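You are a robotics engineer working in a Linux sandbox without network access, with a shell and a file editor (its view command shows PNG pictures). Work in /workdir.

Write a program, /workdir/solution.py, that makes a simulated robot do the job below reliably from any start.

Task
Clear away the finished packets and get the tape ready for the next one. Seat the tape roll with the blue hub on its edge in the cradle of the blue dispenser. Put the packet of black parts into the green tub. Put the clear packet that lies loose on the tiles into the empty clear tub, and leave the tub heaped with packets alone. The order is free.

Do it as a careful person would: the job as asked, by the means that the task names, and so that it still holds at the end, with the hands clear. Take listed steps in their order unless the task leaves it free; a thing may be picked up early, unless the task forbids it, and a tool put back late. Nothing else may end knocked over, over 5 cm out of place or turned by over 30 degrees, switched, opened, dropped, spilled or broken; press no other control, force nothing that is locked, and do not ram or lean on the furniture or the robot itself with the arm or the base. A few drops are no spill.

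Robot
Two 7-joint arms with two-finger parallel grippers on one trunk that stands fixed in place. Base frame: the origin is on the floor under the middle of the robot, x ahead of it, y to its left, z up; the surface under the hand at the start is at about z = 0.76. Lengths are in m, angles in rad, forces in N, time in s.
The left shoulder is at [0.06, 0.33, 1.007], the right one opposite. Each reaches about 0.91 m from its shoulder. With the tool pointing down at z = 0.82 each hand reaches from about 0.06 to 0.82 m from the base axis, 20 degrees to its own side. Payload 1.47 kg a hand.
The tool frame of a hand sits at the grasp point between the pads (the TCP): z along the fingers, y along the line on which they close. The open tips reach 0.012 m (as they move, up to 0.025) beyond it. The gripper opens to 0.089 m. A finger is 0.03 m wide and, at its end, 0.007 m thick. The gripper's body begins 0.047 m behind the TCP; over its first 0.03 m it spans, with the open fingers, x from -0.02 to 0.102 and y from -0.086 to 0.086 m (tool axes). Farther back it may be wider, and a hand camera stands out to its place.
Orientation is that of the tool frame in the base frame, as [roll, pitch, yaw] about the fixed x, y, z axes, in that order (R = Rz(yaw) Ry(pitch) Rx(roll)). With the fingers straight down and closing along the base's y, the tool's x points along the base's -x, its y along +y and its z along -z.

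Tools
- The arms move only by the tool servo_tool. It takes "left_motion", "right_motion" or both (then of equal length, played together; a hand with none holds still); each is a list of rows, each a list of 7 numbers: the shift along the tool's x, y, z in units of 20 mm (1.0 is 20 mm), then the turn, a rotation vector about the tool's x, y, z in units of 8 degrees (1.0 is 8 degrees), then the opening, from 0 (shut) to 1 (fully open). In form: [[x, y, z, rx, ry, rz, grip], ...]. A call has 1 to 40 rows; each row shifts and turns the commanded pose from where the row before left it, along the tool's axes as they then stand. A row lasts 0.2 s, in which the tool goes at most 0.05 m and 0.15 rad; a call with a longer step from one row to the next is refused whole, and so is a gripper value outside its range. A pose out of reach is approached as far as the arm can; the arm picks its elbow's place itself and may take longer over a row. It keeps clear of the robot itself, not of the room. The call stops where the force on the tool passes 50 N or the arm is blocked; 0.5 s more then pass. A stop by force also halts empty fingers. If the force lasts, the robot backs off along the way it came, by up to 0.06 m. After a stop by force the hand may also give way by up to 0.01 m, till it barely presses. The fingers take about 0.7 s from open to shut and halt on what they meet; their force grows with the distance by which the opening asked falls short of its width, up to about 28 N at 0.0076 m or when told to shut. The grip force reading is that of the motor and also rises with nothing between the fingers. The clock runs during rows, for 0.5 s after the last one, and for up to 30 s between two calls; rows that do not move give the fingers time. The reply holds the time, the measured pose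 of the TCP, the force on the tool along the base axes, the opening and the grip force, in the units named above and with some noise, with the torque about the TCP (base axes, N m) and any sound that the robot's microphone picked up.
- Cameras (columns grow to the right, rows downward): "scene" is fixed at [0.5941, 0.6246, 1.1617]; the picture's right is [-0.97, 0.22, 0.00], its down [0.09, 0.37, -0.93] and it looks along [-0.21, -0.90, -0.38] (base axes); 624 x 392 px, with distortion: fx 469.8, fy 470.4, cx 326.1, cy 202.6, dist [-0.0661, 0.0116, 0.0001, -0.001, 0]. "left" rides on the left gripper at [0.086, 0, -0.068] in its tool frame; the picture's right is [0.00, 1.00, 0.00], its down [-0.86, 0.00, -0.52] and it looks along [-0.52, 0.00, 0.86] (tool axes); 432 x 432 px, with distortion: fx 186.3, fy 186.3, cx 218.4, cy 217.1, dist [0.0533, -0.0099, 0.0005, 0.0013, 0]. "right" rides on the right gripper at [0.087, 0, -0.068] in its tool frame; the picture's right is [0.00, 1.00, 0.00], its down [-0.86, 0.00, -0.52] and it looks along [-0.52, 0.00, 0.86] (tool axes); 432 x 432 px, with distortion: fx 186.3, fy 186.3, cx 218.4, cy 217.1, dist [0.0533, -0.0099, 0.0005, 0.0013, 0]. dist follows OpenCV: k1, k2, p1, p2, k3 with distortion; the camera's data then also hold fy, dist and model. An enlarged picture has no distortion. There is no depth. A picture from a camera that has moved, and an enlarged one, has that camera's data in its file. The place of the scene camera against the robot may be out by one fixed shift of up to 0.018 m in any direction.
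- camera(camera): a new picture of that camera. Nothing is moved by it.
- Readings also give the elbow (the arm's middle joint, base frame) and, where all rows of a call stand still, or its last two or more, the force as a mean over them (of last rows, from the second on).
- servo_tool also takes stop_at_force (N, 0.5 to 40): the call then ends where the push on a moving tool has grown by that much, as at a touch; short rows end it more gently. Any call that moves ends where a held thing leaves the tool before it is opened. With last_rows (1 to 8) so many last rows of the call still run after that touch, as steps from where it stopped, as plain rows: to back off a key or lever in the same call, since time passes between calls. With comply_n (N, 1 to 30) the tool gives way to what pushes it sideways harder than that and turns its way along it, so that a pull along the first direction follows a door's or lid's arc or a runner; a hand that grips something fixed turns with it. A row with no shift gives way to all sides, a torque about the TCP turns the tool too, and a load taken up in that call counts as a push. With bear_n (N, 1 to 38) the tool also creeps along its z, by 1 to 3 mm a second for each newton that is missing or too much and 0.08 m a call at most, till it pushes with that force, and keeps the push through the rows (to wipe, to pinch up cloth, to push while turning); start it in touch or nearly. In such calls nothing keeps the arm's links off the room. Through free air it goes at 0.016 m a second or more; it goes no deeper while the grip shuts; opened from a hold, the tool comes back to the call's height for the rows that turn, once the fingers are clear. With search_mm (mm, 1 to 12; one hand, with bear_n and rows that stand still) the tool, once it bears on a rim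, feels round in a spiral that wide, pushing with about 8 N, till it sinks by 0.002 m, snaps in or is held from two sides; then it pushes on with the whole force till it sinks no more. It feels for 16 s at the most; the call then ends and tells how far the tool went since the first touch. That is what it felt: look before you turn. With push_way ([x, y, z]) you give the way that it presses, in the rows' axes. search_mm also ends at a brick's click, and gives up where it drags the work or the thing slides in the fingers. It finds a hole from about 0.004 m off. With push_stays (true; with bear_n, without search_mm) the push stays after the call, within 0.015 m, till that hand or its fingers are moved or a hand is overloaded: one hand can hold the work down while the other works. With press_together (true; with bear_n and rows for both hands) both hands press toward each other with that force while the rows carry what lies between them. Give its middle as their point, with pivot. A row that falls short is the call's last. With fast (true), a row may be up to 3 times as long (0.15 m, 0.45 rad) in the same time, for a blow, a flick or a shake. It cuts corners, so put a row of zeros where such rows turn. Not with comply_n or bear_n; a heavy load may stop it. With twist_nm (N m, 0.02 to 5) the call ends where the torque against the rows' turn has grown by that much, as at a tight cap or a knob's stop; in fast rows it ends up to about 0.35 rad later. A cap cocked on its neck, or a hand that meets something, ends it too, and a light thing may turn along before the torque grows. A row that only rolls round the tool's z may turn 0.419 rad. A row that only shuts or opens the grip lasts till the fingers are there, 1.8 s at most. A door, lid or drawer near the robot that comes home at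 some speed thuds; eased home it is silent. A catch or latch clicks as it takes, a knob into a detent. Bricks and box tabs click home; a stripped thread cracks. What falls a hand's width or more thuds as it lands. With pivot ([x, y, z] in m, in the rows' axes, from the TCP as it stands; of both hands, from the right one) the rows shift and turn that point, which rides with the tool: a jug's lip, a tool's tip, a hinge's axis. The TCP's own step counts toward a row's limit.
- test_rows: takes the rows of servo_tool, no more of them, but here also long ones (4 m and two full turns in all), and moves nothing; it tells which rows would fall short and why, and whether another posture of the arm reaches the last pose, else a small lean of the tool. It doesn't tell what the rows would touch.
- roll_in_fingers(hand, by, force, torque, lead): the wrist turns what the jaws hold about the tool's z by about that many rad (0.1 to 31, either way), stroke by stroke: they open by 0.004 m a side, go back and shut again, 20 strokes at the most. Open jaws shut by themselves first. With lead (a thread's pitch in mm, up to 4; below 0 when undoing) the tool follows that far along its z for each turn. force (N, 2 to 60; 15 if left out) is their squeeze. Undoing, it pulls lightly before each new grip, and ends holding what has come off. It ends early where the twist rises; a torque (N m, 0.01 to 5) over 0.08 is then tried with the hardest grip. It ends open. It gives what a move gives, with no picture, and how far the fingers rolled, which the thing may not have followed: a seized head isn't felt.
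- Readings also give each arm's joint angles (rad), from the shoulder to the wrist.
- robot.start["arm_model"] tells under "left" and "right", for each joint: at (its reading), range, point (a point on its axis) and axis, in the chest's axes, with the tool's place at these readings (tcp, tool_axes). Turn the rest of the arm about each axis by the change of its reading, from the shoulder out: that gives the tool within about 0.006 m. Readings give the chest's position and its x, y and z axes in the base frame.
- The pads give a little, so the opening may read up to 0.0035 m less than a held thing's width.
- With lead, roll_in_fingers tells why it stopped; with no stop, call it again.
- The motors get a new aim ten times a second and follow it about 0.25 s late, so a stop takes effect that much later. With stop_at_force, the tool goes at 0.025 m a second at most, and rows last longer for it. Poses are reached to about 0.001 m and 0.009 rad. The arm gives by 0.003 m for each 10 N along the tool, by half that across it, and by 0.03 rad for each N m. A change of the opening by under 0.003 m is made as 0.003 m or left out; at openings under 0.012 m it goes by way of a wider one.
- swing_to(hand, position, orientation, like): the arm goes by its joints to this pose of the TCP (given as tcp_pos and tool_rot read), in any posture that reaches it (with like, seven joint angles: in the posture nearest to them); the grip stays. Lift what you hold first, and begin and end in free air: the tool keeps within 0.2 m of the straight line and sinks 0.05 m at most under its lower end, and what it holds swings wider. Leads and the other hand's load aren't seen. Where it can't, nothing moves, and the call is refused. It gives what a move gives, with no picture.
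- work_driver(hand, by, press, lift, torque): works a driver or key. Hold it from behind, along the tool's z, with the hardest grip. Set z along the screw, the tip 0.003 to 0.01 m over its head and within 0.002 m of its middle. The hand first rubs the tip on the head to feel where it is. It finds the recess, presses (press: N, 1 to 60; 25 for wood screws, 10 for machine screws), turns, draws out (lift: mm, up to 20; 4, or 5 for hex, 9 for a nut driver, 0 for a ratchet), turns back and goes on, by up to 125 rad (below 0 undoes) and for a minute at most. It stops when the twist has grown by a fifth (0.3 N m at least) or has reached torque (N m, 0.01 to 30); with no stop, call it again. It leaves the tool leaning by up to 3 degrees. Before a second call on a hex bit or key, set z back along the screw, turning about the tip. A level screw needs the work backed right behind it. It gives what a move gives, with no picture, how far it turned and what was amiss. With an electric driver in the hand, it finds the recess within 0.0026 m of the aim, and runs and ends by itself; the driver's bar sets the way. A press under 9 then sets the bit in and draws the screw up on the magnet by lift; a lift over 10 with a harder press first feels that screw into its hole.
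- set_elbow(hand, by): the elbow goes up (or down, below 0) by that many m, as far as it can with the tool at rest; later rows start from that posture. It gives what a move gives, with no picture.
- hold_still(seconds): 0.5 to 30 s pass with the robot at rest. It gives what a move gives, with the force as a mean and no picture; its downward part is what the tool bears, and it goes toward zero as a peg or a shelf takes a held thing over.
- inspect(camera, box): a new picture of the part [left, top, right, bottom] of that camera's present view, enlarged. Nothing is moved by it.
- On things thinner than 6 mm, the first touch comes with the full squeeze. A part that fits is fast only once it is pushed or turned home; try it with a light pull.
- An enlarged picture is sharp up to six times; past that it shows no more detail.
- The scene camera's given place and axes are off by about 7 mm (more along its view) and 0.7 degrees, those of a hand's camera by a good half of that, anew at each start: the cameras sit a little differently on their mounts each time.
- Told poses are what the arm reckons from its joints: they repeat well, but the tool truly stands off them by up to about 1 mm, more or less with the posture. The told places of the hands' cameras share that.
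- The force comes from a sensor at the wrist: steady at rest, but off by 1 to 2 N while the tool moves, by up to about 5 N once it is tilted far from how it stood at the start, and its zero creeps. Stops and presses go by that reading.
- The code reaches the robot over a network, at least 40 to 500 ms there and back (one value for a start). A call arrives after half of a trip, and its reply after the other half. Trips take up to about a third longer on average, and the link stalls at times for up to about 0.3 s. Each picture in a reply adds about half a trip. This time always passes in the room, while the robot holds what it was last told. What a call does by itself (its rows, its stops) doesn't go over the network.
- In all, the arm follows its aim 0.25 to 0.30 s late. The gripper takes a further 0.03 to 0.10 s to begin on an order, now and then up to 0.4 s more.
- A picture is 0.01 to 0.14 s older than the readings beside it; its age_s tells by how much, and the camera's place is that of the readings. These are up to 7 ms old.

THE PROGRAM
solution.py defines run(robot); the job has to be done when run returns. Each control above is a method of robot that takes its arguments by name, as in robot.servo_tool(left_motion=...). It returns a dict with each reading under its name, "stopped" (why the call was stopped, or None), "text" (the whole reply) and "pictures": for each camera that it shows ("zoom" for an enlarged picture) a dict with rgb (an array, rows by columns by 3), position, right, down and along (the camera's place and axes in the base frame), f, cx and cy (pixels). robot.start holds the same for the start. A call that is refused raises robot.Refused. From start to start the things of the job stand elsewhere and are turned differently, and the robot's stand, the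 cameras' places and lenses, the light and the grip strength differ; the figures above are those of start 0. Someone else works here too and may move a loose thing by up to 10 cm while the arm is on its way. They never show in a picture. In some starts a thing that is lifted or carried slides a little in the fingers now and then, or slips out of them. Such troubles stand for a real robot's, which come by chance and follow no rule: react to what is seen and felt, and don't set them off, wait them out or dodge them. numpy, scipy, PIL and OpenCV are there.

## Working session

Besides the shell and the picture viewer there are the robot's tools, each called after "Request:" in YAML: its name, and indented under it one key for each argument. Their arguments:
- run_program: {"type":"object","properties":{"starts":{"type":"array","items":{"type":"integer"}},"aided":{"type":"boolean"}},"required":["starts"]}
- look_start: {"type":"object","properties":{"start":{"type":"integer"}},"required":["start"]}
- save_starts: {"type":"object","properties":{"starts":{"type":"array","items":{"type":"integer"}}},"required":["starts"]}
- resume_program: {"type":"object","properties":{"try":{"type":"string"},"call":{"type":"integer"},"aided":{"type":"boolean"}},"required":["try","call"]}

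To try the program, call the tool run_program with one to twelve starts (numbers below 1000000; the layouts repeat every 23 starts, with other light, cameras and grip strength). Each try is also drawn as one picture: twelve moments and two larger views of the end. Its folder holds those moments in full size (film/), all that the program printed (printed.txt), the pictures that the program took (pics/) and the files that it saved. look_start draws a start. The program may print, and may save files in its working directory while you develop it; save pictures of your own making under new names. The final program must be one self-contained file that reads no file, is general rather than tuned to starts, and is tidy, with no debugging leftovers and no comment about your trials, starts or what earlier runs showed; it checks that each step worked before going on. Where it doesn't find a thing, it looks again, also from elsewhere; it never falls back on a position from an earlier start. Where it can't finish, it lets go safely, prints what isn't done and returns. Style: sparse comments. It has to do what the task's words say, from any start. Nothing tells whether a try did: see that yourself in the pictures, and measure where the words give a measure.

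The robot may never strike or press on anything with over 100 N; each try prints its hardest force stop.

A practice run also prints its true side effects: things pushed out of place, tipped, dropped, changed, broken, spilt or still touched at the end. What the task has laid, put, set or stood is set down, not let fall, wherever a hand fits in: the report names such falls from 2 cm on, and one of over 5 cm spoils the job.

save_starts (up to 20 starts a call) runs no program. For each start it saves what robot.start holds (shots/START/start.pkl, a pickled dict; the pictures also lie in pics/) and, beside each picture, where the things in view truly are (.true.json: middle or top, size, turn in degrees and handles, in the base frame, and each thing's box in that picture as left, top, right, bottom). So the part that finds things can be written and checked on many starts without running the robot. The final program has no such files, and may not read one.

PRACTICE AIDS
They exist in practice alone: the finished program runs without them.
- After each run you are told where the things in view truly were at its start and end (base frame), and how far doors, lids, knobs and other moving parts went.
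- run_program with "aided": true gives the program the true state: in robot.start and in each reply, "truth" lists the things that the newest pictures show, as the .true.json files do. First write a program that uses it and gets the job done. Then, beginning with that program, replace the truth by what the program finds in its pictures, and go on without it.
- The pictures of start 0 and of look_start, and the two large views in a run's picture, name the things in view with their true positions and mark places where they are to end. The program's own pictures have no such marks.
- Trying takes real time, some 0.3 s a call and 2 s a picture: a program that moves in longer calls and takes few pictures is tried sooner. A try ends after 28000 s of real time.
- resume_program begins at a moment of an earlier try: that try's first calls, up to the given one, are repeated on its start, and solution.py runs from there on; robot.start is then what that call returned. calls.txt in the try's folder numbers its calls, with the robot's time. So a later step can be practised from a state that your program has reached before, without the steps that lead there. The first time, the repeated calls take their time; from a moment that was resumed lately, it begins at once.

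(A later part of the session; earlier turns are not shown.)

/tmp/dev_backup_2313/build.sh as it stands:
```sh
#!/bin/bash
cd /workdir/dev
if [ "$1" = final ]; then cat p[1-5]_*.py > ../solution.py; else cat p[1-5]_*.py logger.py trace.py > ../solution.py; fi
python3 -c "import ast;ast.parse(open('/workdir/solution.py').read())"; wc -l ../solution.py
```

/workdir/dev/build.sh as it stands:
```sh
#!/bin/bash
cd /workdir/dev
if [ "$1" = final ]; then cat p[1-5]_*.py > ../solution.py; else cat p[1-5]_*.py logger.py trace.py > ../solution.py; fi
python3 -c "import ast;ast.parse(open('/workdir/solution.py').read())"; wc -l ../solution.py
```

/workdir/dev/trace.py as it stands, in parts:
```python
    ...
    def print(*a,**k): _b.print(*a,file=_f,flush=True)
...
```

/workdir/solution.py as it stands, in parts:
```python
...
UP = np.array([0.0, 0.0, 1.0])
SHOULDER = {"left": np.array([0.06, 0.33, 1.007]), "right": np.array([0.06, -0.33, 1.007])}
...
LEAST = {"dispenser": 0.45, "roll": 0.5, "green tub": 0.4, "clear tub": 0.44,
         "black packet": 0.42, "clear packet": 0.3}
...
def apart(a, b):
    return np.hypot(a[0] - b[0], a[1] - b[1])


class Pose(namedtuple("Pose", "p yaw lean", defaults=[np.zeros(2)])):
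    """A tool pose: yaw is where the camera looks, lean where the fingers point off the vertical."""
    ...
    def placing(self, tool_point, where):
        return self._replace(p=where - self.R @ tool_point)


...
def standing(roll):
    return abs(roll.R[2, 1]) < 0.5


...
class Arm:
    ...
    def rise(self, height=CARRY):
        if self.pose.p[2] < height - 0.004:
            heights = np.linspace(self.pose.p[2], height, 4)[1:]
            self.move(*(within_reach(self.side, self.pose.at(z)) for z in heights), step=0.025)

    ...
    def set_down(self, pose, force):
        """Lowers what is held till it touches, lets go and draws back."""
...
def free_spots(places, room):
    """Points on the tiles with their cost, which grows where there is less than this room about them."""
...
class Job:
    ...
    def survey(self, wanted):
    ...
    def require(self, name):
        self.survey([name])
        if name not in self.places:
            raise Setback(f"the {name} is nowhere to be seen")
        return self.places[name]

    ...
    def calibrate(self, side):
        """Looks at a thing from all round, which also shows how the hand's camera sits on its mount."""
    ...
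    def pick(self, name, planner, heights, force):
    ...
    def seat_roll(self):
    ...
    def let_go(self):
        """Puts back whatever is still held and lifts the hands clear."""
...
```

View /workdir/runs/021_start205/film.png

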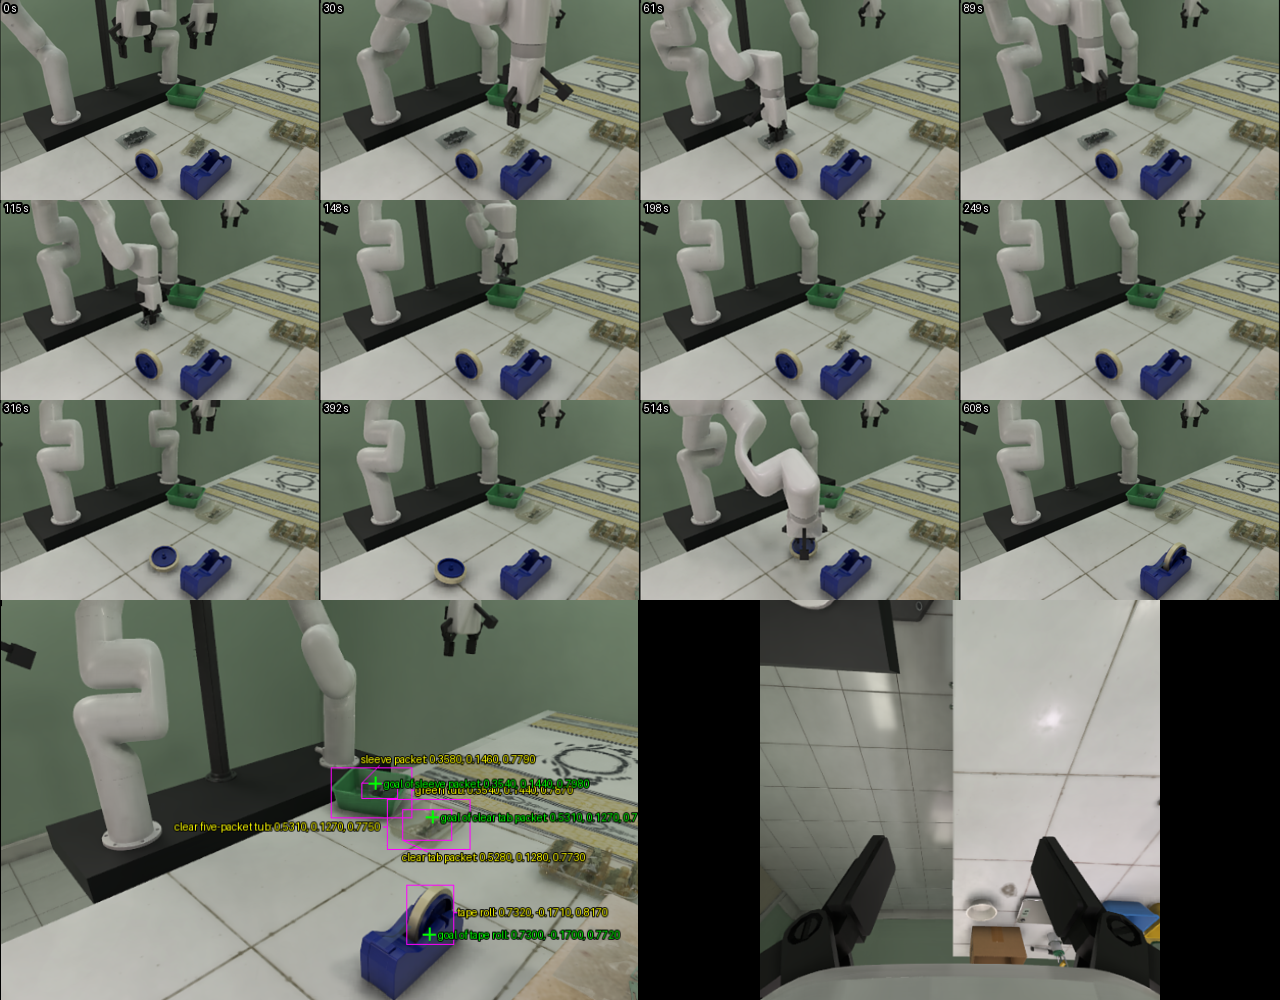

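```bash
cd /workdir/runs && for d in 01[5-9]_* 02*_*; do if grep -q STANDUP $d/trace.txt 2>/dev/null; then echo "== $d"; grep -E "PLAN roll|JAWS 0.000|STANDUP|HELD|left the tool|SOUND|missed" $d/trace.txt | awk '/PLAN roll/{on=1} on' | cut -c1-130; fi; done
```

```text
== 016_start8
145.0  PLAN roll right c0.0 [ 0.548 -0.342  0.851] yaw -2.76 lean [0. 0.] op 0.066
150.2  JAWS 0.000 w 0.0247
154.3  SOUND heard: thud
154.3 PRINT roll: stopped in row 4 (right hand): the held thing left the tool; the commanded pose is now the measured one
181.6  PLAN roll right c0.0 [ 0.635 -0.363  0.821] yaw -0.79 lean [ 0.37 -0.37] op 0.036
190.5  JAWS 0.000 w 0.0072
192.3 STANDUP
194.9  SOUND heard: thud
194.9 PRINT roll: stopped in row 5 (right hand): the held thing left the tool; the commanded pose is now the measured one
214.8  PLAN roll right c0.0 [ 0.621 -0.327  0.821] yaw -0.79 lean [ 0.37 -0.37] op 0.036
222.8  JAWS 0.000 w 0.0072
224.1 PRINT roll: stopped in row 5 (right hand): the held thing left the tool; the commanded pose is now the measured one
247.4  PLAN roll right c0.0 [ 0.626 -0.333  0.823] yaw -3.67 lean [-0.453  0.262] op 0.036
255.5  JAWS 0.000 w 0.0068
256.9 PRINT roll: stopped in row 5 (right hand): the held thing left the tool; the commanded pose is now the measured one
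277.8  PLAN roll right c0.0 [ 0.624 -0.327  0.822] yaw -1.31 lean [ 0.136 -0.506] op 0.036
285.9  JAWS 0.000 w 0.0072
287.8 STANDUP
293.2  HELD [18.2  0.2 36.9] [-0.487  0.044 -0.872] err [-0.5 -1.3 -0.3] 0
310.7  PLAN roll right c0.0 [ 0.487 -0.143  0.851] yaw -3.31 lean [0. 0.] op 0.066
315.7  JAWS 0.000 w 0.0247
320.2  SOUND heard: thud
320.2 PRINT roll: stopped in row 5 (right hand): the held thing left the tool; the commanded pose is now the measured one
341.5  PLAN roll right c0.0 [ 0.512 -0.261  0.822] yaw -0.79 lean [ 0.37 -0.37] op 0.036
350.2  JAWS 0.000 w 0.0072
352.0 STANDUP
357.8  HELD [18.7  1.8 37.1] [-0.493 -0.052 -0.868] err [ 0.  -0.8 -0.1] 1
374.4  PLAN roll right c0.0 [ 0.497 -0.141  0.851] yaw -3.33 lean [0. 0.] op 0.066
379.5  JAWS 0.000 w 0.0247
386.6  HELD [ 8.5  0.4 43.7] [-0.     1.     0.022] err [ 0.2 -1.2  0.4] -1
== 020_start27
147.7  PLAN roll right c0.0 [ 0.586 -0.21   0.851] yaw -2.13 lean [0. 0.] op 0.066
154.2  JAWS 0.000 w 0.0248
219.0  PLAN roll left c4.8 [ 0.373 -0.23   0.849] yaw 3.28 lean [0. 0.] op 0.066
225.4  JAWS 0.000 w 0.0252
227.5 STANDUP
229.1  HELD [ 7.5 -0.7 44.5] [ 0.002 -0.999 -0.033] err [ 1.1  0.2 -1.6] -0
253.0  PLAN roll right c0.0 [ 0.372 -0.23   0.851] yaw -3.20 lean [0. 0.] op 0.066
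260.3  JAWS 0.000 w 0.0252
271.7  HELD [ 9.1  0.4 44.5] [-0.     1.    -0.002] err [ 0.3 -0.7  0.6] -0
== 020_start30
152.0  PLAN roll right c0.0 [ 0.599 -0.121  0.851] yaw -4.31 lean [0. 0.] op 0.066
159.1  JAWS 0.000 w 0.0249
223.3  PLAN roll left c4.0 [ 0.374 -0.061  0.821] yaw 4.45 lean [-0.136 -0.506] op 0.036
232.9  JAWS 0.000 w 0.0072
235.0 STANDUP
242.2  HELD [18.1  0.  37.1] [-0.275 -0.026 -0.961] err [ 0.4  1.3 -0.6] -4
272.4  PLAN roll right c0.0 [ 0.378 -0.013  0.851] yaw -4.55 lean [0. 0.] op 0.066
279.4  JAWS 0.000 w 0.0249
292.1  HELD [ 8.4 -0.  44.7] [-0.006  1.     0.017] err [-0.4  0.6  0.8] 0
== 021_start205
257.4  PLAN roll right c0.0 [ 0.599 -0.312  0.851] yaw -2.99 lean [0. 0.] op 0.066
263.3  JAWS 0.000 w 0.0252
298.9  PLAN roll right c0.0 [ 0.597 -0.312  0.85 ] yaw -3.01 lean [0. 0.] op 0.066
304.7  JAWS 0.000 w 0.0247
306.3 PRINT roll: stopped in row 5 (right hand): the held thing left the tool; the commanded pose is now the measured one
331.3  PLAN roll right c0.0 [ 0.597 -0.239  0.822] yaw -0.79 lean [ 0.37 -0.37] op 0.036
339.6  JAWS 0.000 w 0.0000
339.6 PRINT roll: the fingers missed the roll
366.2  PLAN roll right c0.0 [ 0.606 -0.243  0.822] yaw -4.45 lean [-0.136  0.506] op 0.036
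374.9  JAWS 0.000 w 0.0073
377.1 STANDUP
381.4  SOUND heard: thud
381.4 PRINT roll: stopped in row 12 (right hand): the held thing left the tool; the commanded pose is now the measured one
423.3  PLAN roll right c0.0 [ 0.566 -0.343  0.822] yaw -0.79 lean [ 0.37 -0.37] op 0.036
431.9  JAWS 0.000 w 0.0073
433.8 STANDUP
438.1  SOUND heard: thud
438.1 PRINT roll: stopped in row 12 (right hand): the held thing left the tool; the commanded pose is now the measured one
462.6  PLAN roll right c0.0 [ 0.548 -0.265  0.822] yaw -0.79 lean [ 0.37 -0.37] op 0.036
471.3  JAWS 0.000 w 0.0073
473.2 STANDUP
480.3  HELD [18.1 -0.1 37.3] [-0.217 -0.007 -0.976] err [-0.4  0.4  0.6] 18
482.8 PRINT roll: stopped in row 6 (right hand): the held thing left the tool; the commanded pose is now the measured one
507.9  PLAN roll right c0.0 [ 0.56  -0.201  0.821] yaw -3.93 lean [-0.37  0.37] op 0.036
516.3  JAWS 0.000 w 0.0068
518.2 STANDUP
525.3  HELD [21.2  0.8 36.5] [-0.304 -0.033 -0.952] err [-0.1  0.8  0.5] -28
544.8  PLAN roll right c0.0 [ 0.523 -0.447  0.851] yaw -2.31 lean [0. 0.] op 0.066
550.4  JAWS 0.000 w 0.0247
563.4  HELD [ 8.1  0.2 44.2] [-0.004  1.     0.001] err [-0.3 -0.5 -0.1] 1
```

```bash
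cd /workdir/dev && ./build.sh && cat > axle_test.py <<'EOF'

# dev test: lay the roll flat and stand it up again, several times
def _work(self):
    self.survey(LEAST); self.calibrate("right")
    for k in range(9):
        try:
            self.require("roll")
            if standing(self.places["roll"]):
                arm,held=self.pick("roll", self.plan_roll, (0.125, 0.06), 2); arm.rise(0.95)
                best=min(((c+3*abs(apart(p,SHOULDER['right'])-0.5),tuple(p)) for c,p in free_spots(self.places,0.13)))
                p=np.array(best[1])
                pose=Pose(p,-3.0,np.array([0,-0.5])).placing(held.p,p+0.047*UP)
                arm.set_down(pose,1.5); print("laid")
            else:
                self.seat_roll(); print("stood")
        except Setback as s:
            print("setback",s); self.let_go()
    return []
Job.work=_work
EOF
cat axle_test.py >> ../solution.py
```

```text
1343 ../solution.py
```

Request:
run_program:
  starts: [220,221,222,223,224,225]
  aided: true

```text
start 220: the program ran to its end; ended at 363 s after 204 calls; force stops 0; side effects: none; picture: runs/022_start220/film.png
truly, at the start (base frame, m): tape roll middle [0.544, -0.247, 0.806], turned -7.0 degrees; tape dispenser cradle top [0.68, -0.12, 0.772], turned -90.0 degrees; sleeve packet middle [0.379, -0.133, 0.774], turned 75.0 degrees; green tub middle [0.314, 0.049, 0.787], turned 157.0 degrees; clear tab packet middle [0.523, 0.017, 0.769], turned 98.0 degrees; clear five-packet tub middle [0.56, 0.201, 0.775], turned 9.0 degrees; tape strip middle [0.68, -0.202, 0.836], turned -90.0 degrees; blue tape dispenser middle [0.68, -0.152, 0.798], turned -90.0 degrees; brown tab packet middle [0.737, 0.215, 0.795], turned -83.0 degrees;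 brown tab packet middle [0.745, 0.223, 0.77], turned 91.0 degrees; brown tab packet middle [0.756, 0.222, 0.782], turned -87.0 degrees
truly, at the end (base frame, m): tape roll middle [0.529, -0.406, 0.806], turned 138.0 degrees; tape dispenser cradle top [0.68, -0.12, 0.772], turned -90.0 degrees; sleeve packet middle [0.379, -0.133, 0.774], turned 75.0 degrees; green tub middle [0.314, 0.049, 0.787], turned 157.0 degrees; clear tab packet middle [0.523, 0.017, 0.769], turned 98.0 degrees; clear five-packet tub middle [0.56, 0.201, 0.775], turned 9.0 degrees; tape strip middle [0.68, -0.202, 0.836], turned -90.0 degrees; carton flap middle [0.788, -0.509, 0.762], turned to -0.1 degrees (shut 0.0, open 80.0); blue tape dispenser middle [0.68, -0.152, 0.798], turned -90.0 degrees
truly, parts that move: carton flap turns from 0 (shut) to 80 (open) degrees: -0.1 at the start, -0.1 to -0.1 on the way, -0.1 at the end
 57.3 MOVED roll [ 0.53  -0.492  0.802] [ 0.524 -0.453  0.781] at see roll
 58.7 laid
110.8 stood
139.5 MOVED roll [ 0.529 -0.495  0.802] [ 0.52  -0.451  0.781] at see roll
141.7 laid
192.0 stood
207.8 setback stopped in row 6 (right hand): the held thing left the tool; the commanded pose is now the measured one
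242.3 setback stopped in row 5 (right hand): the held thing left the tool; the commanded pose is now the measured one
278.7 setback stopped in row 6 (right hand): the held thing left the tool; the commanded pose is now the measured one
311.7 setback stopped in row 5 (right hand): the held thing left the tool; the commanded pose is now the measured one
363.4 stood
363.4 Done: both packets are in their tubs and the roll is seated.
363.4 END cpu 17

start 221: the program ran to its end; ended at 302 s after 182 calls; force stops 0; side effects: none; picture: runs/022_start221/film.png
truly, at the start (base frame, m): tape roll middle [0.63, -0.055, 0.806], turned -151.0 degrees; tape dispenser cradle top [0.73, -0.12, 0.772], turned -90.0 degrees; sleeve packet middle [0.425, -0.185, 0.774], turned 0.0 degrees; green tub middle [0.375, 0.203, 0.787], turned 101.0 degrees; clear tab packet middle [0.594, 0.033, 0.769], turned 1.0 degrees; clear five-packet tub middle [0.631, 0.177, 0.775], turned -57.0 degrees; blue tape dispenser middle [0.73, -0.152, 0.798], turned -90.0 degrees
truly, at the end (base frame, m): tape roll middle [0.523, -0.453, 0.781], turned -69.0 degrees; tape dispenser cradle top [0.73, -0.12, 0.772], turned -90.0 degrees; sleeve packet middle [0.425, -0.185, 0.774], turned 0.0 degrees; green tub middle [0.375, 0.203, 0.787], turned 101.0 degrees; clear tab packet middle [0.594, 0.033, 0.769], turned 1.0 degrees; clear five-packet tub middle [0.631, 0.177, 0.775], turned -57.0 degrees; carton flap middle [0.838, -0.509, 0.762], turned to -0.1 degrees (shut 0.0, open 80.0); blue tape dispenser middle [0.73, -0.152, 0.798], turned -90.0 degrees
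truly, parts that move: carton flap turns from 0 (shut) to 80 (open) degrees: -0.1 at the start, -0.1 to -0.1 on the way, -0.1 at the end
 54.7 setback stopped in row 40 (right hand): the held thing left the tool; the commanded pose is now the measured one
102.8 stood
129.6 MOVED roll [ 0.53  -0.493  0.802] [ 0.525 -0.46   0.781] at see roll
130.9 laid
163.0 setback stopped in row 13 (right hand): the held thing left the tool; the commanded pose is now the measured one
193.9 setback stopped in row 5 (right hand): the held thing left the tool; the commanded pose is now the measured one
221.6 MOVED roll [ 0.571 -0.334  0.781] [ 0.547 -0.406  0.781] at see roll
224.1 setback the fingers missed the roll
240.7 setback the fingers missed the roll
275.7 stood
300.9 MOVED roll [ 0.53  -0.494  0.801] [ 0.523 -0.454  0.781] at see roll
302.1 laid
302.1 Done: both packets are in their tubs and the roll is seated.
302.1 END cpu 16

start 222: the program ran to its end; ended at 393 s after 207 calls; force stops 0; side effects: none; picture: runs/022_start222/film.png
truly, at the start (base frame, m): tape roll middle [0.539, -0.106, 0.806], turned 151.0 degrees; tape dispenser cradle top [0.68, -0.17, 0.772], turned -90.0 degrees; sleeve packet middle [0.265, -0.35, 0.774], turned -1.0 degrees; green tub middle [0.357, -0.046, 0.787], turned 8.0 degrees; clear tab packet middle [0.692, -0.037, 0.769], turned 3.0 degrees; clear five-packet tub middle [0.616, 0.117, 0.775], turned -89.0 degrees
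truly, at the end (base frame, m): tape roll middle [0.525, -0.448, 0.781], turned 127.0 degrees; tape dispenser cradle top [0.68, -0.17, 0.772], turned -90.0 degrees; sleeve packet middle [0.265, -0.35, 0.774], turned -1.0 degrees; green tub middle [0.357, -0.046, 0.787], turned 8.0 degrees; clear tab packet middle [0.692, -0.037, 0.769], turned 3.0 degrees; clear five-packet tub middle [0.616, 0.117, 0.775], turned -89.0 degrees; carton flap middle [0.788, -0.559, 0.762], turned to -0.1 degrees (shut 0.0, open 80.0); blue tape dispenser middle [0.68, -0.202, 0.798], turned -90.0 degrees
truly, parts that move: carton flap turns from 0 (shut) to 80 (open) degrees: -0.1 at the start, -0.1 to -0.1 on the way, -0.1 at the end
 64.0 MOVED roll [ 0.529 -0.495  0.802] [ 0.523 -0.449  0.781] at see roll
 65.4 laid
106.6 setback stopped in row 11 (right hand): the held thing left the tool; the commanded pose is now the measured one
141.3 setback stopped in row 6 (right hand): the held thing left the tool; the commanded pose is now the measured one
196.0 stood
223.9 MOVED roll [ 0.529 -0.493  0.802] [ 0.522 -0.448  0.781] at see roll
225.3 laid
278.2 stood
306.6 MOVED roll [ 0.529 -0.495  0.802] [ 0.522 -0.454  0.781] at see roll
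308.1 laid
360.7 stood
391.0 MOVED roll [ 0.529 -0.493  0.802] [ 0.523 -0.447  0.781] at see roll
392.4 laid
392.4 Done: both packets are in their tubs and the roll is seated.
392.4 END cpu 16

start 223: the program ran to its end; ended at 407 s after 229 calls; force stops 0; side effects: none; picture: runs/022_start223/film.png
truly, at the start (base frame, m): tape roll middle [0.64, -0.256, 0.806], turned 173.0 degrees; tape dispenser cradle top [0.73, -0.12, 0.772], turned -90.0 degrees; sleeve packet middle [0.512, -0.267, 0.774], turned 155.0 degrees; green tub middle [0.367, 0.067, 0.787], turned 68.0 degrees; clear tab packet middle [0.622, 0.031, 0.769], turned -101.0 degrees; clear five-packet tub middle [0.601, 0.23, 0.775], turned 11.0 degrees
truly, at the end (base frame, m): tape roll middle [0.542, -0.544, 0.781], turned -128.0 degrees; tape dispenser cradle top [0.73, -0.12, 0.772], turned -90.0 degrees; sleeve packet middle [0.512, -0.267, 0.774], turned 155.0 degrees; green tub middle [0.367, 0.067, 0.787], turned 68.0 degrees; clear tab packet middle [0.622, 0.031, 0.769], turned -101.0 degrees; clear five-packet tub middle [0.601, 0.23, 0.775], turned 11.0 degrees; carton flap middle [0.838, -0.509, 0.762], turned to -0.1 degrees (shut 0.0, open 80.0); blue tape dispenser middle [0.73, -0.152, 0.798], turned -90.0 degrees
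truly, parts that move: carton flap turns from 0 (shut) to 80 (open) degrees: -0.1 at the start, -0.1 to -0.1 on the way, -0.1 at the end
 63.6 MOVED roll [ 0.528 -0.489  0.801] [ 0.521 -0.445  0.784] at see roll
 65.0 laid
107.1 setback stopped in row 4 (right hand): the held thing left the tool; the commanded pose is now the measured one
151.1 setback stopped in row 23 (right hand): the held thing left the tool; the commanded pose is now the measured one
226.9 setback stopped in row 6 (right hand): the held thing left the tool; the commanded pose is now the measured one
260.5 setback stopped in row 6 (right hand): the held thing left the tool; the commanded pose is now the measured one
299.9 setback stopped in row 22 (right hand): the held thing left the tool; the commanded pose is now the measured one
354.1 setback stopped in row 6 (right hand): the held thing left the tool; the commanded pose is now the measured one
383.4 MOVED roll [ 0.57  -0.449  0.781] [ 0.536 -0.54   0.781] at see roll
386.1 setback the fingers missed the roll
403.5 setback the fingers missed the roll
407.0 Done: both packets are in their tubs and the roll is seated.
407.0 END cpu 19

start 224: the program ran to its end; ended at 415 s after 241 calls; force stops 0; side effects: none; picture: runs/022_start224/film.png
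truly, at the start (base frame, m): tape roll middle [0.664, -0.062, 0.806], turned -12.0 degrees; tape dispenser cradle top [0.73, -0.17, 0.772], turned -90.0 degrees; sleeve packet middle [0.526, -0.349, 0.774], turned -179.0 degrees; green tub middle [0.366, 0.142, 0.787], turned 99.0 degrees; clear tab packet middle [0.548, -0.038, 0.769], turned -106.0 degrees; clear five-packet tub middle [0.579, 0.178, 0.775], turned 101.0 degrees
truly, at the end (base frame, m): tape roll middle [0.371, -0.451, 0.781], turned -28.0 degrees; tape dispenser cradle top [0.73, -0.17, 0.772], turned -90.0 degrees; sleeve packet middle [0.526, -0.349, 0.774], turned -179.0 degrees; green tub middle [0.366, 0.142, 0.787], turned 99.0 degrees; clear tab packet middle [0.548, -0.038, 0.769], turned -106.0 degrees; clear five-packet tub middle [0.579, 0.178, 0.775], turned 101.0 degrees; tape strip middle [0.73, -0.252, 0.836], turned -90.0 degrees
truly, parts that move: carton flap turns from 0 (shut) to 80 (open) degrees: -0.1 at the start, -0.1 to -0.1 on the way, -0.1 at the end
 60.9 MOVED roll [ 0.381 -0.494  0.801] [ 0.375 -0.452  0.781] at see roll
 62.1 laid
118.5 stood
146.4 MOVED roll [ 0.379 -0.494  0.802] [ 0.372 -0.455  0.781] at see roll
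147.6 laid
208.8 stood
236.5 MOVED roll [ 0.38  -0.494  0.802] [ 0.373 -0.455  0.781] at see roll
237.7 laid
297.4 stood
325.0 MOVED roll [ 0.381 -0.495  0.802] [ 0.373 -0.452  0.781] at see roll
326.2 laid
385.0 stood
414.0 MOVED roll [ 0.38  -0.494  0.802] [ 0.372 -0.453  0.781] at see roll
415.2 laid
415.2 Done: both packets are in their tubs and the roll is seated.
415.2 END cpu 17

start 225: the program ran to its end; ended at 334 s after 222 calls; force stops 0; side effects: none; picture: runs/022_start225/film.png
truly, at the start (base frame, m): tape roll middle [0.586, -0.305, 0.806], turned -120.0 degrees; tape dispenser cradle top [0.68, -0.17, 0.772], turned -90.0 degrees; sleeve packet middle [0.393, -0.352, 0.774], turned -146.0 degrees; green tub middle [0.301, 0.003, 0.787], turned 84.0 degrees; clear tab packet middle [0.561, -0.17, 0.769], turned -74.0 degrees; clear five-packet tub middle [0.589, 0.135, 0.775], turned -129.0 degrees; tape strip middle [0.68, -0.252, 0.836], turned -90.0 degrees; blue tape dispenser middle [0.68, -0.202, 0.798], turned -90.0 degrees; brown tab packet middle [0.737, 0.165, 0.795], turned -83.0 degrees; brown tab packet middle [0.745, 0.173, 0.77], turned 91.0 degrees; brown tab packet middle [0.756, 0.172, 0.782], turned -87.0 degrees; brown tab packet middle [0.798, 0.197, 0.791], turned -82.0 degrees
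truly, at the end (base frame, m): tape roll middle [0.53, -0.498, 0.806], turned -81.0 degrees; tape dispenser cradle top [0.68, -0.17, 0.772], turned -90.0 degrees; sleeve packet middle [0.393, -0.352, 0.774], turned -146.0 degrees; green tub middle [0.301, 0.003, 0.787], turned 84.0 degrees; clear tab packet middle [0.561, -0.17, 0.769], turned -74.0 degrees; clear five-packet tub middle [0.589, 0.135, 0.775], turned -129.0 degrees; tape strip middle [0.68, -0.252, 0.836], turned -90.0 degrees; carton flap middle [0.788, -0.559, 0.762], turned to -0.1 degrees (shut 0.0, open 80.0); blue tape dispenser middle [0.68, -0.202, 0.798], turned -90.0 degrees
truly, parts that move: carton flap turns from 0 (shut) to 80 (open) degrees: -0.1 at the start, -0.1 to -0.1 on the way, -0.1 at the end
 54.8 MOVED roll [ 0.53  -0.494  0.802] [ 0.524 -0.461  0.781] at see roll
 56.0 laid
 86.3 setback stopped in row 6 (right hand): the held thing left the tool; the commanded pose is now the measured one
119.7 setback stopped in row 9 (right hand): the held thing left the tool; the commanded pose is now the measured one
143.1 setback stopped in row 6 (right hand): the held thing left the tool; the commanded pose is now the measured one
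168.4 setback stopped in row 6 (right hand): the held thing left the tool; the commanded pose is now the measured one
207.7 MOVED roll [ 0.531 -0.494  0.802] [ 0.522 -0.451  0.781] at see roll
208.9 laid
240.9 setback stopped in row 18 (right hand): the held thing left the tool; the commanded pose is now the measured one
268.0 setback stopped in row 6 (right hand): the held thing left the tool; the commanded pose is now the measured one
334.1 stood
334.1 Done: both packets are in their tubs and the roll is seated.
334.1 END cpu 19
```

```bash
cd /workdir/dev && ./build.sh final; cd /workdir/runs && for d in 022_*; do echo "== $d"; grep -E "PLAN roll|FEEL|JAWS 0.000|STANDUP|HELD|PRINT|SOUND" $d/trace.txt | cut -c1-125; done | head -330
```

```text
1253 ../solution.py
== 022_start220
 36.3  PLAN roll right c0.0 [ 0.536 -0.247  0.851] yaw -3.25 lean [0. 0.] op 0.066
 39.9  FEEL short by 0.8 z 0.8518 [-0.1, -0.2, -0.3]
 42.2  JAWS 0.000 w 0.0248
 53.2  FEEL short by 12.8 z 0.8442 [-0.5, -0.2, -0.1]
 57.3 PRINT MOVED roll [ 0.53  -0.492  0.802] [ 0.524 -0.453  0.781] at see roll
 58.7 PRINT laid
 82.1  PLAN roll right c0.0 [ 0.525 -0.449  0.822] yaw -2.88 lean [-0.506 -0.136] op 0.036
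 88.9  FEEL short by 7.4 z 0.8213 [-0.3, -0.2, 0.2]
 91.6  JAWS 0.000 w 0.0073
 93.5 STANDUP
 99.5  HELD [19.4  1.2 36.3] [-0.491 -0.061 -0.869] err [ 0.6 -2.3 -0.5] -2
104.9  FEEL short by 14.8 z 0.8068 [0.0, -0.3, -0.2]
110.8 PRINT stood
118.5  PLAN roll right c0.0 [ 0.537 -0.454  0.851] yaw -1.30 lean [0. 0.] op 0.066
122.2  FEEL short by -0.3 z 0.8511 [0.1, -0.3, -0.3]
124.5  JAWS 0.000 w 0.0248
134.8  FEEL short by 13.6 z 0.8456 [-0.2, -0.3, -0.2]
139.5 PRINT MOVED roll [ 0.529 -0.495  0.802] [ 0.52  -0.451  0.781] at see roll
141.7 PRINT laid
162.0  PLAN roll right c0.0 [ 0.519 -0.448  0.822] yaw -1.31 lean [ 0.136 -0.506] op 0.036
168.1  FEEL short by 7.5 z 0.8212 [-0.5, -0.2, 0.2]
171.6  JAWS 0.000 w 0.0073
173.5 STANDUP
180.5  HELD [17.3 -0.4 36.8] [-0.495  0.067 -0.866] err [-0.4  2.1 -0.8] 1
186.0  FEEL short by 14.4 z 0.8086 [-0.2, 0.1, -0.5]
192.0 PRINT stood
199.8  PLAN roll right c0.0 [ 0.517 -0.398  0.851] yaw -3.85 lean [0. 0.] op 0.066
203.5  FEEL short by -1.1 z 0.8500 [-0.3, 0.2, -0.3]
205.8  JAWS 0.000 w 0.0248
207.8 PRINT setback stopped in row 6 (right hand): the held thing left the tool; the commanded pose is now the measured one
234.7  PLAN roll right c0.0 [ 0.519 -0.399  0.851] yaw -3.84 lean [0. 0.] op 0.066
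238.4  FEEL short by 0.4 z 0.8512 [-0.5, 0.1, -0.3]
240.8  JAWS 0.000 w 0.0248
242.3 PRINT setback stopped in row 5 (right hand): the held thing left the tool; the commanded pose is now the measured one
270.9  PLAN roll right c0.0 [ 0.519 -0.399  0.851] yaw -3.83 lean [0. 0.] op 0.066
274.6  FEEL short by 0.2 z 0.8511 [-0.4, 0.1, -0.5]
276.9  JAWS 0.000 w 0.0248
278.7 PRINT setback stopped in row 6 (right hand): the held thing left the tool; the commanded pose is now the measured one
304.3  PLAN roll right c0.0 [ 0.512 -0.401  0.851] yaw -3.78 lean [0. 0.] op 0.066
307.9  FEEL short by -0.4 z 0.8505 [-0.2, -0.2, 0.0]
310.2  JAWS 0.000 w 0.0251
311.7 PRINT setback stopped in row 5 (right hand): the held thing left the tool; the commanded pose is now the measured one
334.1  PLAN roll right c0.0 [ 0.465 -0.465  0.822] yaw -1.31 lean [ 0.136 -0.506] op 0.036
340.3  FEEL short by 7.4 z 0.8212 [-0.6, 0.3, 0.5]
343.0  JAWS 0.000 w 0.0067
344.9 STANDUP
352.2  HELD [17.9  0.3 36.7] [-0.502  0.016 -0.865] err [-0.9  2.5 -0.6] 1
357.5  FEEL short by 14.1 z 0.8080 [-0.2, 0.0, 0.1]
363.4 PRINT stood
363.4 PRINT Done: both packets are in their tubs and the roll is seated.
363.4 PRINT END cpu 17
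== 022_start221
 38.8  PLAN roll right c0.0 [ 0.623 -0.059  0.851] yaw -2.63 lean [0. 0.] op 0.066
 42.3  FEEL short by -0.1 z 0.8506 [0.1, 0.3, -0.2]
 44.4  JAWS 0.000 w 0.0253
 54.7 PRINT setback stopped in row 40 (right hand): the held thing left the tool; the commanded pose is now the measured one
 77.6  PLAN roll right c0.0 [ 0.518 -0.45   0.821] yaw -2.88 lean [-0.506 -0.136] op 0.036
 83.4  FEEL short by 9.4 z 0.8226 [-0.2, 0.8, 0.1]
 85.9  JAWS 0.000 w 0.0067
 87.8 STANDUP
 91.5  HELD [21.7  1.6 36.2] [-0.304 -0.063 -0.951] err [-0.1  0.9  0.4] -26
 97.2  FEEL short by 14.8 z 0.7964 [0.7, 0.5, 0.3]
102.8 PRINT stood
110.4  PLAN roll right c0.0 [ 0.534 -0.456  0.851] yaw -1.30 lean [0. 0.] op 0.066
113.8  FEEL short by -0.4 z 0.8507 [0.4, 0.4, 0.1]
115.9  JAWS 0.000 w 0.0253
125.8  FEEL short by 12.5 z 0.8440 [0.3, 0.4, 0.7]
129.6 PRINT MOVED roll [ 0.53  -0.493  0.802] [ 0.525 -0.46   0.781] at see roll
130.9 PRINT laid
148.8  PLAN roll right c0.0 [ 0.524 -0.458  0.821] yaw -1.31 lean [ 0.136 -0.506] op 0.036
154.2  FEEL short by 10.2 z 0.8232 [0.2, 0.1, 0.4]
156.7  JAWS 0.000 w 0.0067
158.6 STANDUP
163.0  SOUND heard: thud
163.0 PRINT setback stopped in row 13 (right hand): the held thing left the tool; the commanded pose is now the measured one
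183.9  PLAN roll right c0.0 [ 0.573 -0.335  0.822] yaw -0.79 lean [ 0.37 -0.37] op 0.036
189.8  FEEL short by 7.6 z 0.8221 [0.8, 0.1, 1.2]
192.4  JAWS 0.000 w 0.0073
193.9 PRINT setback stopped in row 5 (right hand): the held thing left the tool; the commanded pose is now the measured one
215.3  PLAN roll right c0.0 [ 0.57  -0.332  0.822] yaw -0.79 lean [ 0.37 -0.37] op 0.036
221.6 PRINT MOVED roll [ 0.571 -0.334  0.781] [ 0.547 -0.406  0.781] at see roll
221.6  FEEL short by -0.9 z 0.8129 [0.5, -0.4, 0.4]
224.1  JAWS 0.000 w 0.0000
224.1 PRINT setback the fingers missed the roll
232.2  PLAN roll right c0.0 [ 0.545 -0.405  0.822] yaw -1.05 lean [ 0.262 -0.453] op 0.036
237.7  FEEL short by 10.2 z 0.8237 [0.6, -0.3, 0.7]
240.7  JAWS 0.000 w 0.0000
240.7 PRINT setback the fingers missed the roll
248.5  PLAN roll right c0.0 [ 0.555 -0.407  0.821] yaw -1.31 lean [ 0.136 -0.506] op 0.036
254.0  FEEL short by 9.8 z 0.8231 [0.4, -0.1, 0.5]
256.6  JAWS 0.000 w 0.0067
258.4 STANDUP
265.4  HELD [18.6 -0.9 38.7] [-0.659  0.064 -0.75 ] err [-0.2  0.2 -0.6] -55
270.7  FEEL short by 14.4 z 0.8169 [0.3, 0.0, -0.7]
275.7 PRINT stood
282.8  PLAN roll right c0.0 [ 0.517 -0.399  0.851] yaw -3.84 lean [0. 0.] op 0.066
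286.2  FEEL short by -0.3 z 0.8508 [0.0, 0.1, -0.6]
288.2  JAWS 0.000 w 0.0253
297.0  FEEL short by 11.7 z 0.8433 [0.6, -0.1, 0.2]
300.9 PRINT MOVED roll [ 0.53  -0.494  0.801] [ 0.523 -0.454  0.781] at see roll
302.1 PRINT laid
302.1 PRINT Done: both packets are in their tubs and the roll is seated.
302.1 PRINT END cpu 16
== 022_start222
 39.8  PLAN roll right c0.0 [ 0.532 -0.101  0.851] yaw -3.64 lean [0. 0.] op 0.066
 43.8  FEEL short by -0.2 z 0.8506 [0.0, -0.2, -0.2]
 46.2  JAWS 0.000 w 0.0252
 59.9  FEEL short by 11.8 z 0.8440 [-0.1, -0.4, 0.1]
 64.0 PRINT MOVED roll [ 0.529 -0.495  0.802] [ 0.523 -0.449  0.781] at see roll
 65.4 PRINT laid
 90.3  PLAN roll right c0.0 [ 0.52  -0.448  0.821] yaw -2.88 lean [-0.506 -0.136] op 0.036
 96.2  FEEL short by 11.1 z 0.8245 [-0.3, 0.0, 0.3]
 99.0  JAWS 0.000 w 0.0063
101.8 STANDUP
106.6  SOUND heard: thud
106.6 PRINT setback stopped in row 11 (right hand): the held thing left the tool; the commanded pose is now the measured one
130.5  PLAN roll right c0.0 [ 0.491 -0.426  0.821] yaw -1.31 lean [ 0.136 -0.506] op 0.036
136.3  FEEL short by 11.1 z 0.8246 [0.1, -0.2, 0.3]
139.1  JAWS 0.000 w 0.0063
141.3 PRINT setback stopped in row 6 (right hand): the held thing left the tool; the commanded pose is now the measured one
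165.8  PLAN roll right c0.0 [ 0.457 -0.38   0.821] yaw -1.05 lean [ 0.262 -0.453] op 0.036
172.0  FEEL short by 9.4 z 0.8229 [-0.2, -0.2, 0.7]
174.8  JAWS 0.000 w 0.0070
176.8 STANDUP
184.3  HELD [19.5 -1.6 38.8] [-0.503  0.079 -0.861] err [0.3 1.  0.5] 0
189.8  FEEL short by 15.9 z 0.8097 [0.0, -0.7, 0.2]
196.0 PRINT stood
204.0  PLAN roll right c0.0 [ 0.516 -0.4    0.851] yaw -3.85 lean [0. 0.] op 0.066
208.1  FEEL short by -0.0 z 0.8507 [-0.3, -0.4, 0.0]
210.7  JAWS 0.000 w 0.0248
219.9  FEEL short by 12.0 z 0.8440 [0.3, 0.2, 0.0]
223.9 PRINT MOVED roll [ 0.529 -0.493  0.802] [ 0.522 -0.448  0.781] at see roll
225.3 PRINT laid
247.4  PLAN roll right c0.0 [ 0.515 -0.445  0.822] yaw -1.05 lean [ 0.262 -0.453] op 0.036
253.7  FEEL short by 9.5 z 0.8234 [0.1, 0.3, 0.3]
256.5  JAWS 0.000 w 0.0067
258.5 STANDUP
265.9  HELD [21.2  0.7 38.1] [-0.298 -0.046 -0.954] err [0.  0.9 0.3] -0
271.9  FEEL short by 15.4 z 0.7978 [-0.4, 0.2, 0.1]
278.2 PRINT stood
286.9  PLAN roll right c0.0 [ 0.532 -0.413  0.85 ] yaw -3.89 lean [0. 0.] op 0.066
290.7  FEEL short by 0.3 z 0.8506 [0.1, -0.4, 0.0]
293.2  JAWS 0.000 w 0.0248
302.5  FEEL short by 11.8 z 0.8436 [-0.1, -0.2, 0.1]
306.6 PRINT MOVED roll [ 0.529 -0.495  0.802] [ 0.522 -0.454  0.781] at see roll
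308.1 PRINT laid
331.6  PLAN roll right c0.0 [ 0.53  -0.452  0.822] yaw -2.88 lean [-0.506 -0.136] op 0.036
338.0  FEEL short by 8.9 z 0.8229 [0.0, 0.2, 0.4]
340.8  JAWS 0.000 w 0.0070
342.8 STANDUP
348.8  HELD [18.8  0.2 37.9] [-0.276 -0.031 -0.961] err [0.4 1.  1. ] -25
354.6  FEEL short by 15.5 z 0.7992 [-0.3, -0.1, 0.6]
360.7 PRINT stood
369.5  PLAN roll right c0.0 [ 0.531 -0.451  0.851] yaw -1.30 lean [0. 0.] op 0.066
373.8  FEEL short by 0.5 z 0.8512 [-0.5, 0.2, 0.1]
376.4  JAWS 0.000 w 0.0248
386.9  FEEL short by 12.0 z 0.8449 [0.0, 0.2, 0.1]
391.0 PRINT MOVED roll [ 0.529 -0.493  0.802] [ 0.523 -0.447  0.781] at see roll
392.4 PRINT laid
392.4 PRINT Done: both packets are in their tubs and the roll is seated.
392.4 PRINT END cpu 16
== 022_start223
 41.8  PLAN roll right c0.0 [ 0.632 -0.255  0.851] yaw -3.27 lean [0. 0.] op 0.066
 45.5  FEEL short by -0.1 z 0.8508 [-0.1, 0.1, 0.5]
 47.8  JAWS 0.000 w 0.0252
 59.8  FEEL short by 4.6 z 0.8357 [-0.4, -0.9, 1.6]
 63.6 PRINT MOVED roll [ 0.528 -0.489  0.801] [ 0.521 -0.445  0.784] at see roll
 65.0 PRINT laid
 88.3  PLAN roll right c0.0 [ 0.524 -0.446  0.821] yaw -2.88 lean [-0.506 -0.136] op 0.036
 94.4  FEEL short by 9.0 z 0.8223 [-2.4, -0.3, 1.7]
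 97.2  JAWS 0.000 w 0.0068
 99.1 STANDUP
105.2  HELD [20.1  0.3 39.3] [-0.452  0.001 -0.892] err [-0.7 -0.  -0.4] -12
107.1 PRINT setback stopped in row 4 (right hand): the held thing left the tool; the commanded pose is now the measured one
132.9  PLAN roll right c0.0 [ 0.525 -0.512  0.821] yaw -1.31 lean [ 0.136 -0.506] op 0.036
139.8  FEEL short by 10.7 z 0.8240 [0.5, -1.2, 0.9]
142.5  JAWS 0.000 w 0.0068
144.4 STANDUP
151.1  SOUND heard: thud
151.1 PRINT setback stopped in row 23 (right hand): the held thing left the tool; the commanded pose is now the measured one
210.7  PLAN roll right c0.0 [ 0.653 -0.623  0.822] yaw -2.09 lean [-0.262 -0.453] op 0.036
218.8  FEEL short by 8.1 z 0.8225 [-1.1, -0.6, 1.5]
221.5  JAWS 0.000 w 0.0071
223.4 STANDUP
226.9  SOUND heard: thud
226.9 PRINT setback stopped in row 6 (right hand): the held thing left the tool; the commanded pose is now the measured one
248.3  PLAN roll right c0.0 [ 0.657 -0.586  0.822] yaw -1.31 lean [ 0.136 -0.506] op 0.036
255.2  FEEL short by 8.9 z 0.8225 [0.5, -0.6, 1.2]
258.7  JAWS 0.000 w 0.0068
260.5 PRINT setback stopped in row 6 (right hand): the held thing left the tool; the commanded pose is now the measured one
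282.8  PLAN roll right c0.0 [ 0.651 -0.598  0.822] yaw -1.31 lean [ 0.136 -0.506] op 0.036
289.0  FEEL short by 8.7 z 0.8225 [0.3, -1.1, 1.1]
291.7  JAWS 0.000 w 0.0071
293.6 STANDUP
299.9  SOUND heard: thud
299.9 PRINT setback stopped in row 22 (right hand): the held thing left the tool; the commanded pose is now the measured one
341.9  PLAN roll right c0.0 [ 0.577 -0.442  0.822] yaw -2.88 lean [-0.506 -0.136] op 0.036
348.6  FEEL short by 9.2 z 0.8229 [-2.3, -0.7, 1.3]
352.1  JAWS 0.000 w 0.0068
354.1 PRINT setback stopped in row 6 (right hand): the held thing left the tool; the commanded pose is now the measured one
377.1  PLAN roll right c0.0 [ 0.571 -0.442  0.821] yaw -1.31 lean [ 0.136 -0.506] op 0.036
383.4 PRINT MOVED roll [ 0.57  -0.449  0.781] [ 0.536 -0.54   0.781] at see roll
383.4  FEEL short by -0.4 z 0.8127 [0.2, -1.6, 0.6]
386.1  JAWS 0.000 w 0.0000
386.1 PRINT setback the fingers missed the roll
395.0  PLAN roll right c0.0 [ 0.536 -0.537  0.822] yaw -1.31 lean [ 0.136 -0.506] op 0.036
400.8  FEEL short by 10.6 z 0.8242 [0.5, -1.7, 1.0]
403.5  JAWS 0.000 w 0.0000
403.5 PRINT setback the fingers missed the roll
407.0 PRINT Done: both packets are in their tubs and the roll is seated.
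407.0 PRINT END cpu 19
== 022_start224
 34.5  PLAN roll right c0.0 [ 0.656 -0.06   0.851] yaw -3.36 lean [0. 0.] op 0.066
 38.3  FEEL short by 0.0 z 0.8510 [-0.1, 0.2, 0.0]
 41.0  JAWS 0.000 w 0.0252
 57.5  FEEL short by 11.8 z 0.8438 [-0.7, 0.0, 0.4]
 60.9 PRINT MOVED roll [ 0.381 -0.494  0.801] [ 0.375 -0.452  0.781] at see roll
 62.1 PRINT laid
 91.5  PLAN roll right c0.0 [ 0.374 -0.448  0.821] yaw -1.31 lean [ 0.136 -0.506] op 0.036
 97.1  FEEL short by 8.1 z 0.8216 [0.2, 0.1, -0.2]
 99.5  JAWS 0.000 w 0.0068
101.3 STANDUP
108.3  HELD [17.5  0.1 36.7] [-0.269 -0.006 -0.963] err [-0.4 -0.7  0. ] 3
113.4  FEEL short by 14.6 z 0.7989 [1.0, 0.1, 0.1]
118.5 PRINT stood
126.0  PLAN roll right c0.0 [ 0.37  -0.169  0.851] yaw -3.25 lean [0. 0.] op 0.066
129.1  FEEL short by -0.3 z 0.8508 [0.6, 0.2, -0.2]
131.0  JAWS 0.000 w 0.0248
142.9  FEEL short by 11.8 z 0.8433 [-0.4, 0.2, 0.2]
146.4 PRINT MOVED roll [ 0.379 -0.494  0.802] [ 0.372 -0.455  0.781] at see roll
147.6 PRINT laid
181.5  PLAN roll right c0.0 [ 0.371 -0.45   0.822] yaw -1.31 lean [ 0.136 -0.506] op 0.036
186.9  FEEL short by 8.1 z 0.8220 [-0.4, -0.1, -0.1]
189.3  JAWS 0.000 w 0.0068
191.1 STANDUP
198.5  HELD [18.6  0.  36.5] [-0.275  0.006 -0.961] err [-0.1 -0.7 -0.3] 5
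203.6  FEEL short by 14.7 z 0.7981 [0.9, -0.1, 0.2]
208.8 PRINT stood
216.2  PLAN roll right c0.0 [ 0.371 -0.168  0.851] yaw -3.25 lean [0. 0.] op 0.066
219.3  FEEL short by 0.3 z 0.8514 [0.3, 0.2, 0.0]
221.2  JAWS 0.000 w 0.0252
233.2  FEEL short by 12.6 z 0.8443 [-0.5, 0.1, -0.2]
236.5 PRINT MOVED roll [ 0.38  -0.494  0.802] [ 0.373 -0.455  0.781] at see roll
237.7 PRINT laid
269.4  PLAN roll right c0.0 [ 0.37  -0.449  0.822] yaw -1.31 lean [ 0.136 -0.506] op 0.036
274.8  FEEL short by 7.8 z 0.8219 [-0.6, 0.1, -0.6]
277.1  JAWS 0.000 w 0.0068
278.9 STANDUP
287.1  HELD [18.8  0.2 36.5] [-0.277 -0.009 -0.961] err [ 0.4 -1.3  0.3] 7
292.3  FEEL short by 14.8 z 0.7982 [1.0, 0.2, 0.1]
297.4 PRINT stood
304.9  PLAN roll right c0.0 [ 0.368 -0.169  0.851] yaw -3.25 lean [0. 0.] op 0.066
308.0  FEEL short by -0.3 z 0.8511 [0.0, 0.4, -0.4]
309.9  JAWS 0.000 w 0.0248
321.7  FEEL short by 12.6 z 0.8442 [-0.5, 0.0, 0.1]
325.0 PRINT MOVED roll [ 0.381 -0.495  0.802] [ 0.373 -0.452  0.781] at see roll
326.2 PRINT laid
357.2  PLAN roll right c0.0 [ 0.368 -0.449  0.822] yaw -1.31 lean [ 0.136 -0.506] op 0.036
362.6  FEEL short by 8.4 z 0.8222 [-0.5, 0.1, -0.3]
365.7  JAWS 0.000 w 0.0072
367.5 STANDUP
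374.7  HELD [20.1  0.6 36.6] [-0.297 -0.024 -0.954] err [-0.2 -0.5  0.4] 9
379.9  FEEL short by 14.6 z 0.7976 [1.0, 0.3, -0.6]
385.0 PRINT stood
392.6  PLAN roll right c0.0 [ 0.37  -0.168  0.851] yaw -3.25 lean [0. 0.] op 0.066
395.7  FEEL short by -0.1 z 0.8513 [-0.1, 0.1, -0.8]
397.6  JAWS 0.000 w 0.0248
410.7  FEEL short by 11.6 z 0.8433 [-0.4, 0.1, -0.3]
414.0 PRINT MOVED roll [ 0.38  -0.494  0.802] [ 0.372 -0.453  0.781] at see roll
415.2 PRINT laid
415.2 PRINT Done: both packets are in their tubs and the roll is seated.
415.2 PRINT END cpu 17
== 022_start225
 35.0  PLAN roll right c0.0 [ 0.59  -0.297  0.851] yaw -5.23 lean [0. 0.] op 0.066
 38.4  FEEL short by -0.2 z 0.8509 [-0.3, -0.1, 0.0]
 40.7  JAWS 0.000 w 0.0250
 51.3  FEEL short by 12.4 z 0.8442 [0.1, -0.5, 0.4]
 54.8 PRINT MOVED roll [ 0.53  -0.494  0.802] [ 0.524 -0.461  0.781] at see roll
 56.0 PRINT laid
 76.5  PLAN roll right c0.0 [ 0.526 -0.457  0.822] yaw -2.88 lean [-0.506 -0.136] op 0.036
 82.2  FEEL short by 8.1 z 0.8221 [0.0, -0.1, 0.7]
 84.7  JAWS 0.000 w 0.0066
 86.3 PRINT setback stopped in row 6 (right hand): the held thing left the tool; the commanded pose is now the measured one
106.2  PLAN roll right c0.0 [ 0.522 -0.454  0.821] yaw -1.31 lean [ 0.136 -0.506] op 0.036
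111.8  FEEL short by 8.8 z 0.8221 [-0.1, -0.4, 0.5]
114.3  JAWS 0.000 w 0.0066
116.1 STANDUP
119.7  SOUND heard: thud
119.7 PRINT setback stopped in row 9 (right hand): the held thing left the tool; the commanded pose is now the measured one
136.1  PLAN roll right c0.2 [ 0.562 -0.432  0.851] yaw -0.81 lean [0. 0.] op 0.066
139.3  FEEL short by -1.6 z 0.8491 [-0.3, 0.2, 0.1]
141.3  JAWS 0.000 w 0.0250
143.1 PRINT setback stopped in row 6 (right hand): the held thing left the tool; the commanded pose is now the measured one
161.3  PLAN roll right c0.3 [ 0.563 -0.433  0.85 ] yaw -0.77 lean [0. 0.] op 0.066
164.5  FEEL short by -0.4 z 0.8501 [-0.1, 0.2, 0.2]
166.5  JAWS 0.000 w 0.0250
168.4 PRINT setback stopped in row 6 (right hand): the held thing left the tool; the commanded pose is now the measured one
190.2  PLAN roll right c0.0 [ 0.562 -0.425  0.851] yaw -3.97 lean [0. 0.] op 0.066
193.5  FEEL short by 0.9 z 0.8516 [-0.1, 0.1, -0.1]
195.5  JAWS 0.000 w 0.0250
204.3  FEEL short by 11.9 z 0.8438 [-0.3, 0.3, 0.2]
207.7 PRINT MOVED roll [ 0.531 -0.494  0.802] [ 0.522 -0.451  0.781] at see roll
208.9 PRINT laid
225.5  PLAN roll right c0.0 [ 0.521 -0.448  0.822] yaw -1.31 lean [ 0.136 -0.506] op 0.036
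231.3  FEEL short by 7.3 z 0.8213 [0.1, -0.1, 0.3]
233.7  JAWS 0.000 w 0.0070
235.5 STANDUP
240.9  SOUND heard: thud
240.9 PRINT setback stopped in row 18 (right hand): the held thing left the tool; the commanded pose is now the measured one
258.4  PLAN roll right c0.0 [ 0.561 -0.462  0.821] yaw -1.05 lean [ 0.262 -0.453] op 0.036
263.6  FEEL short by 10.3 z 0.8236 [-0.4, -0.2, 0.1]
266.0  JAWS 0.000 w 0.0062
268.0 PRINT setback stopped in row 6 (right hand): the held thing left the tool; the commanded pose is now the measured one
307.5  PLAN roll right c0.0 [ 0.568 -0.467  0.822] yaw -2.88 lean [-0.506 -0.136] op 0.036
313.8  FEEL short by 8.2 z 0.8223 [0.1, -0.2, 0.8]
316.2  JAWS 0.000 w 0.0066
318.0 STANDUP
323.6  HELD [17.2 -0.4 37.8] [-0.435 -0.002 -0.901] err [ 0.  -1.   0.4] -9
328.7  FEEL short by 14.5 z 0.8064 [-1.6, -0.7, -0.7]
334.1 PRINT stood
334.1 PRINT Done: both packets are in their tubs and the roll is seated.
334.1 PRINT END cpu 19
```

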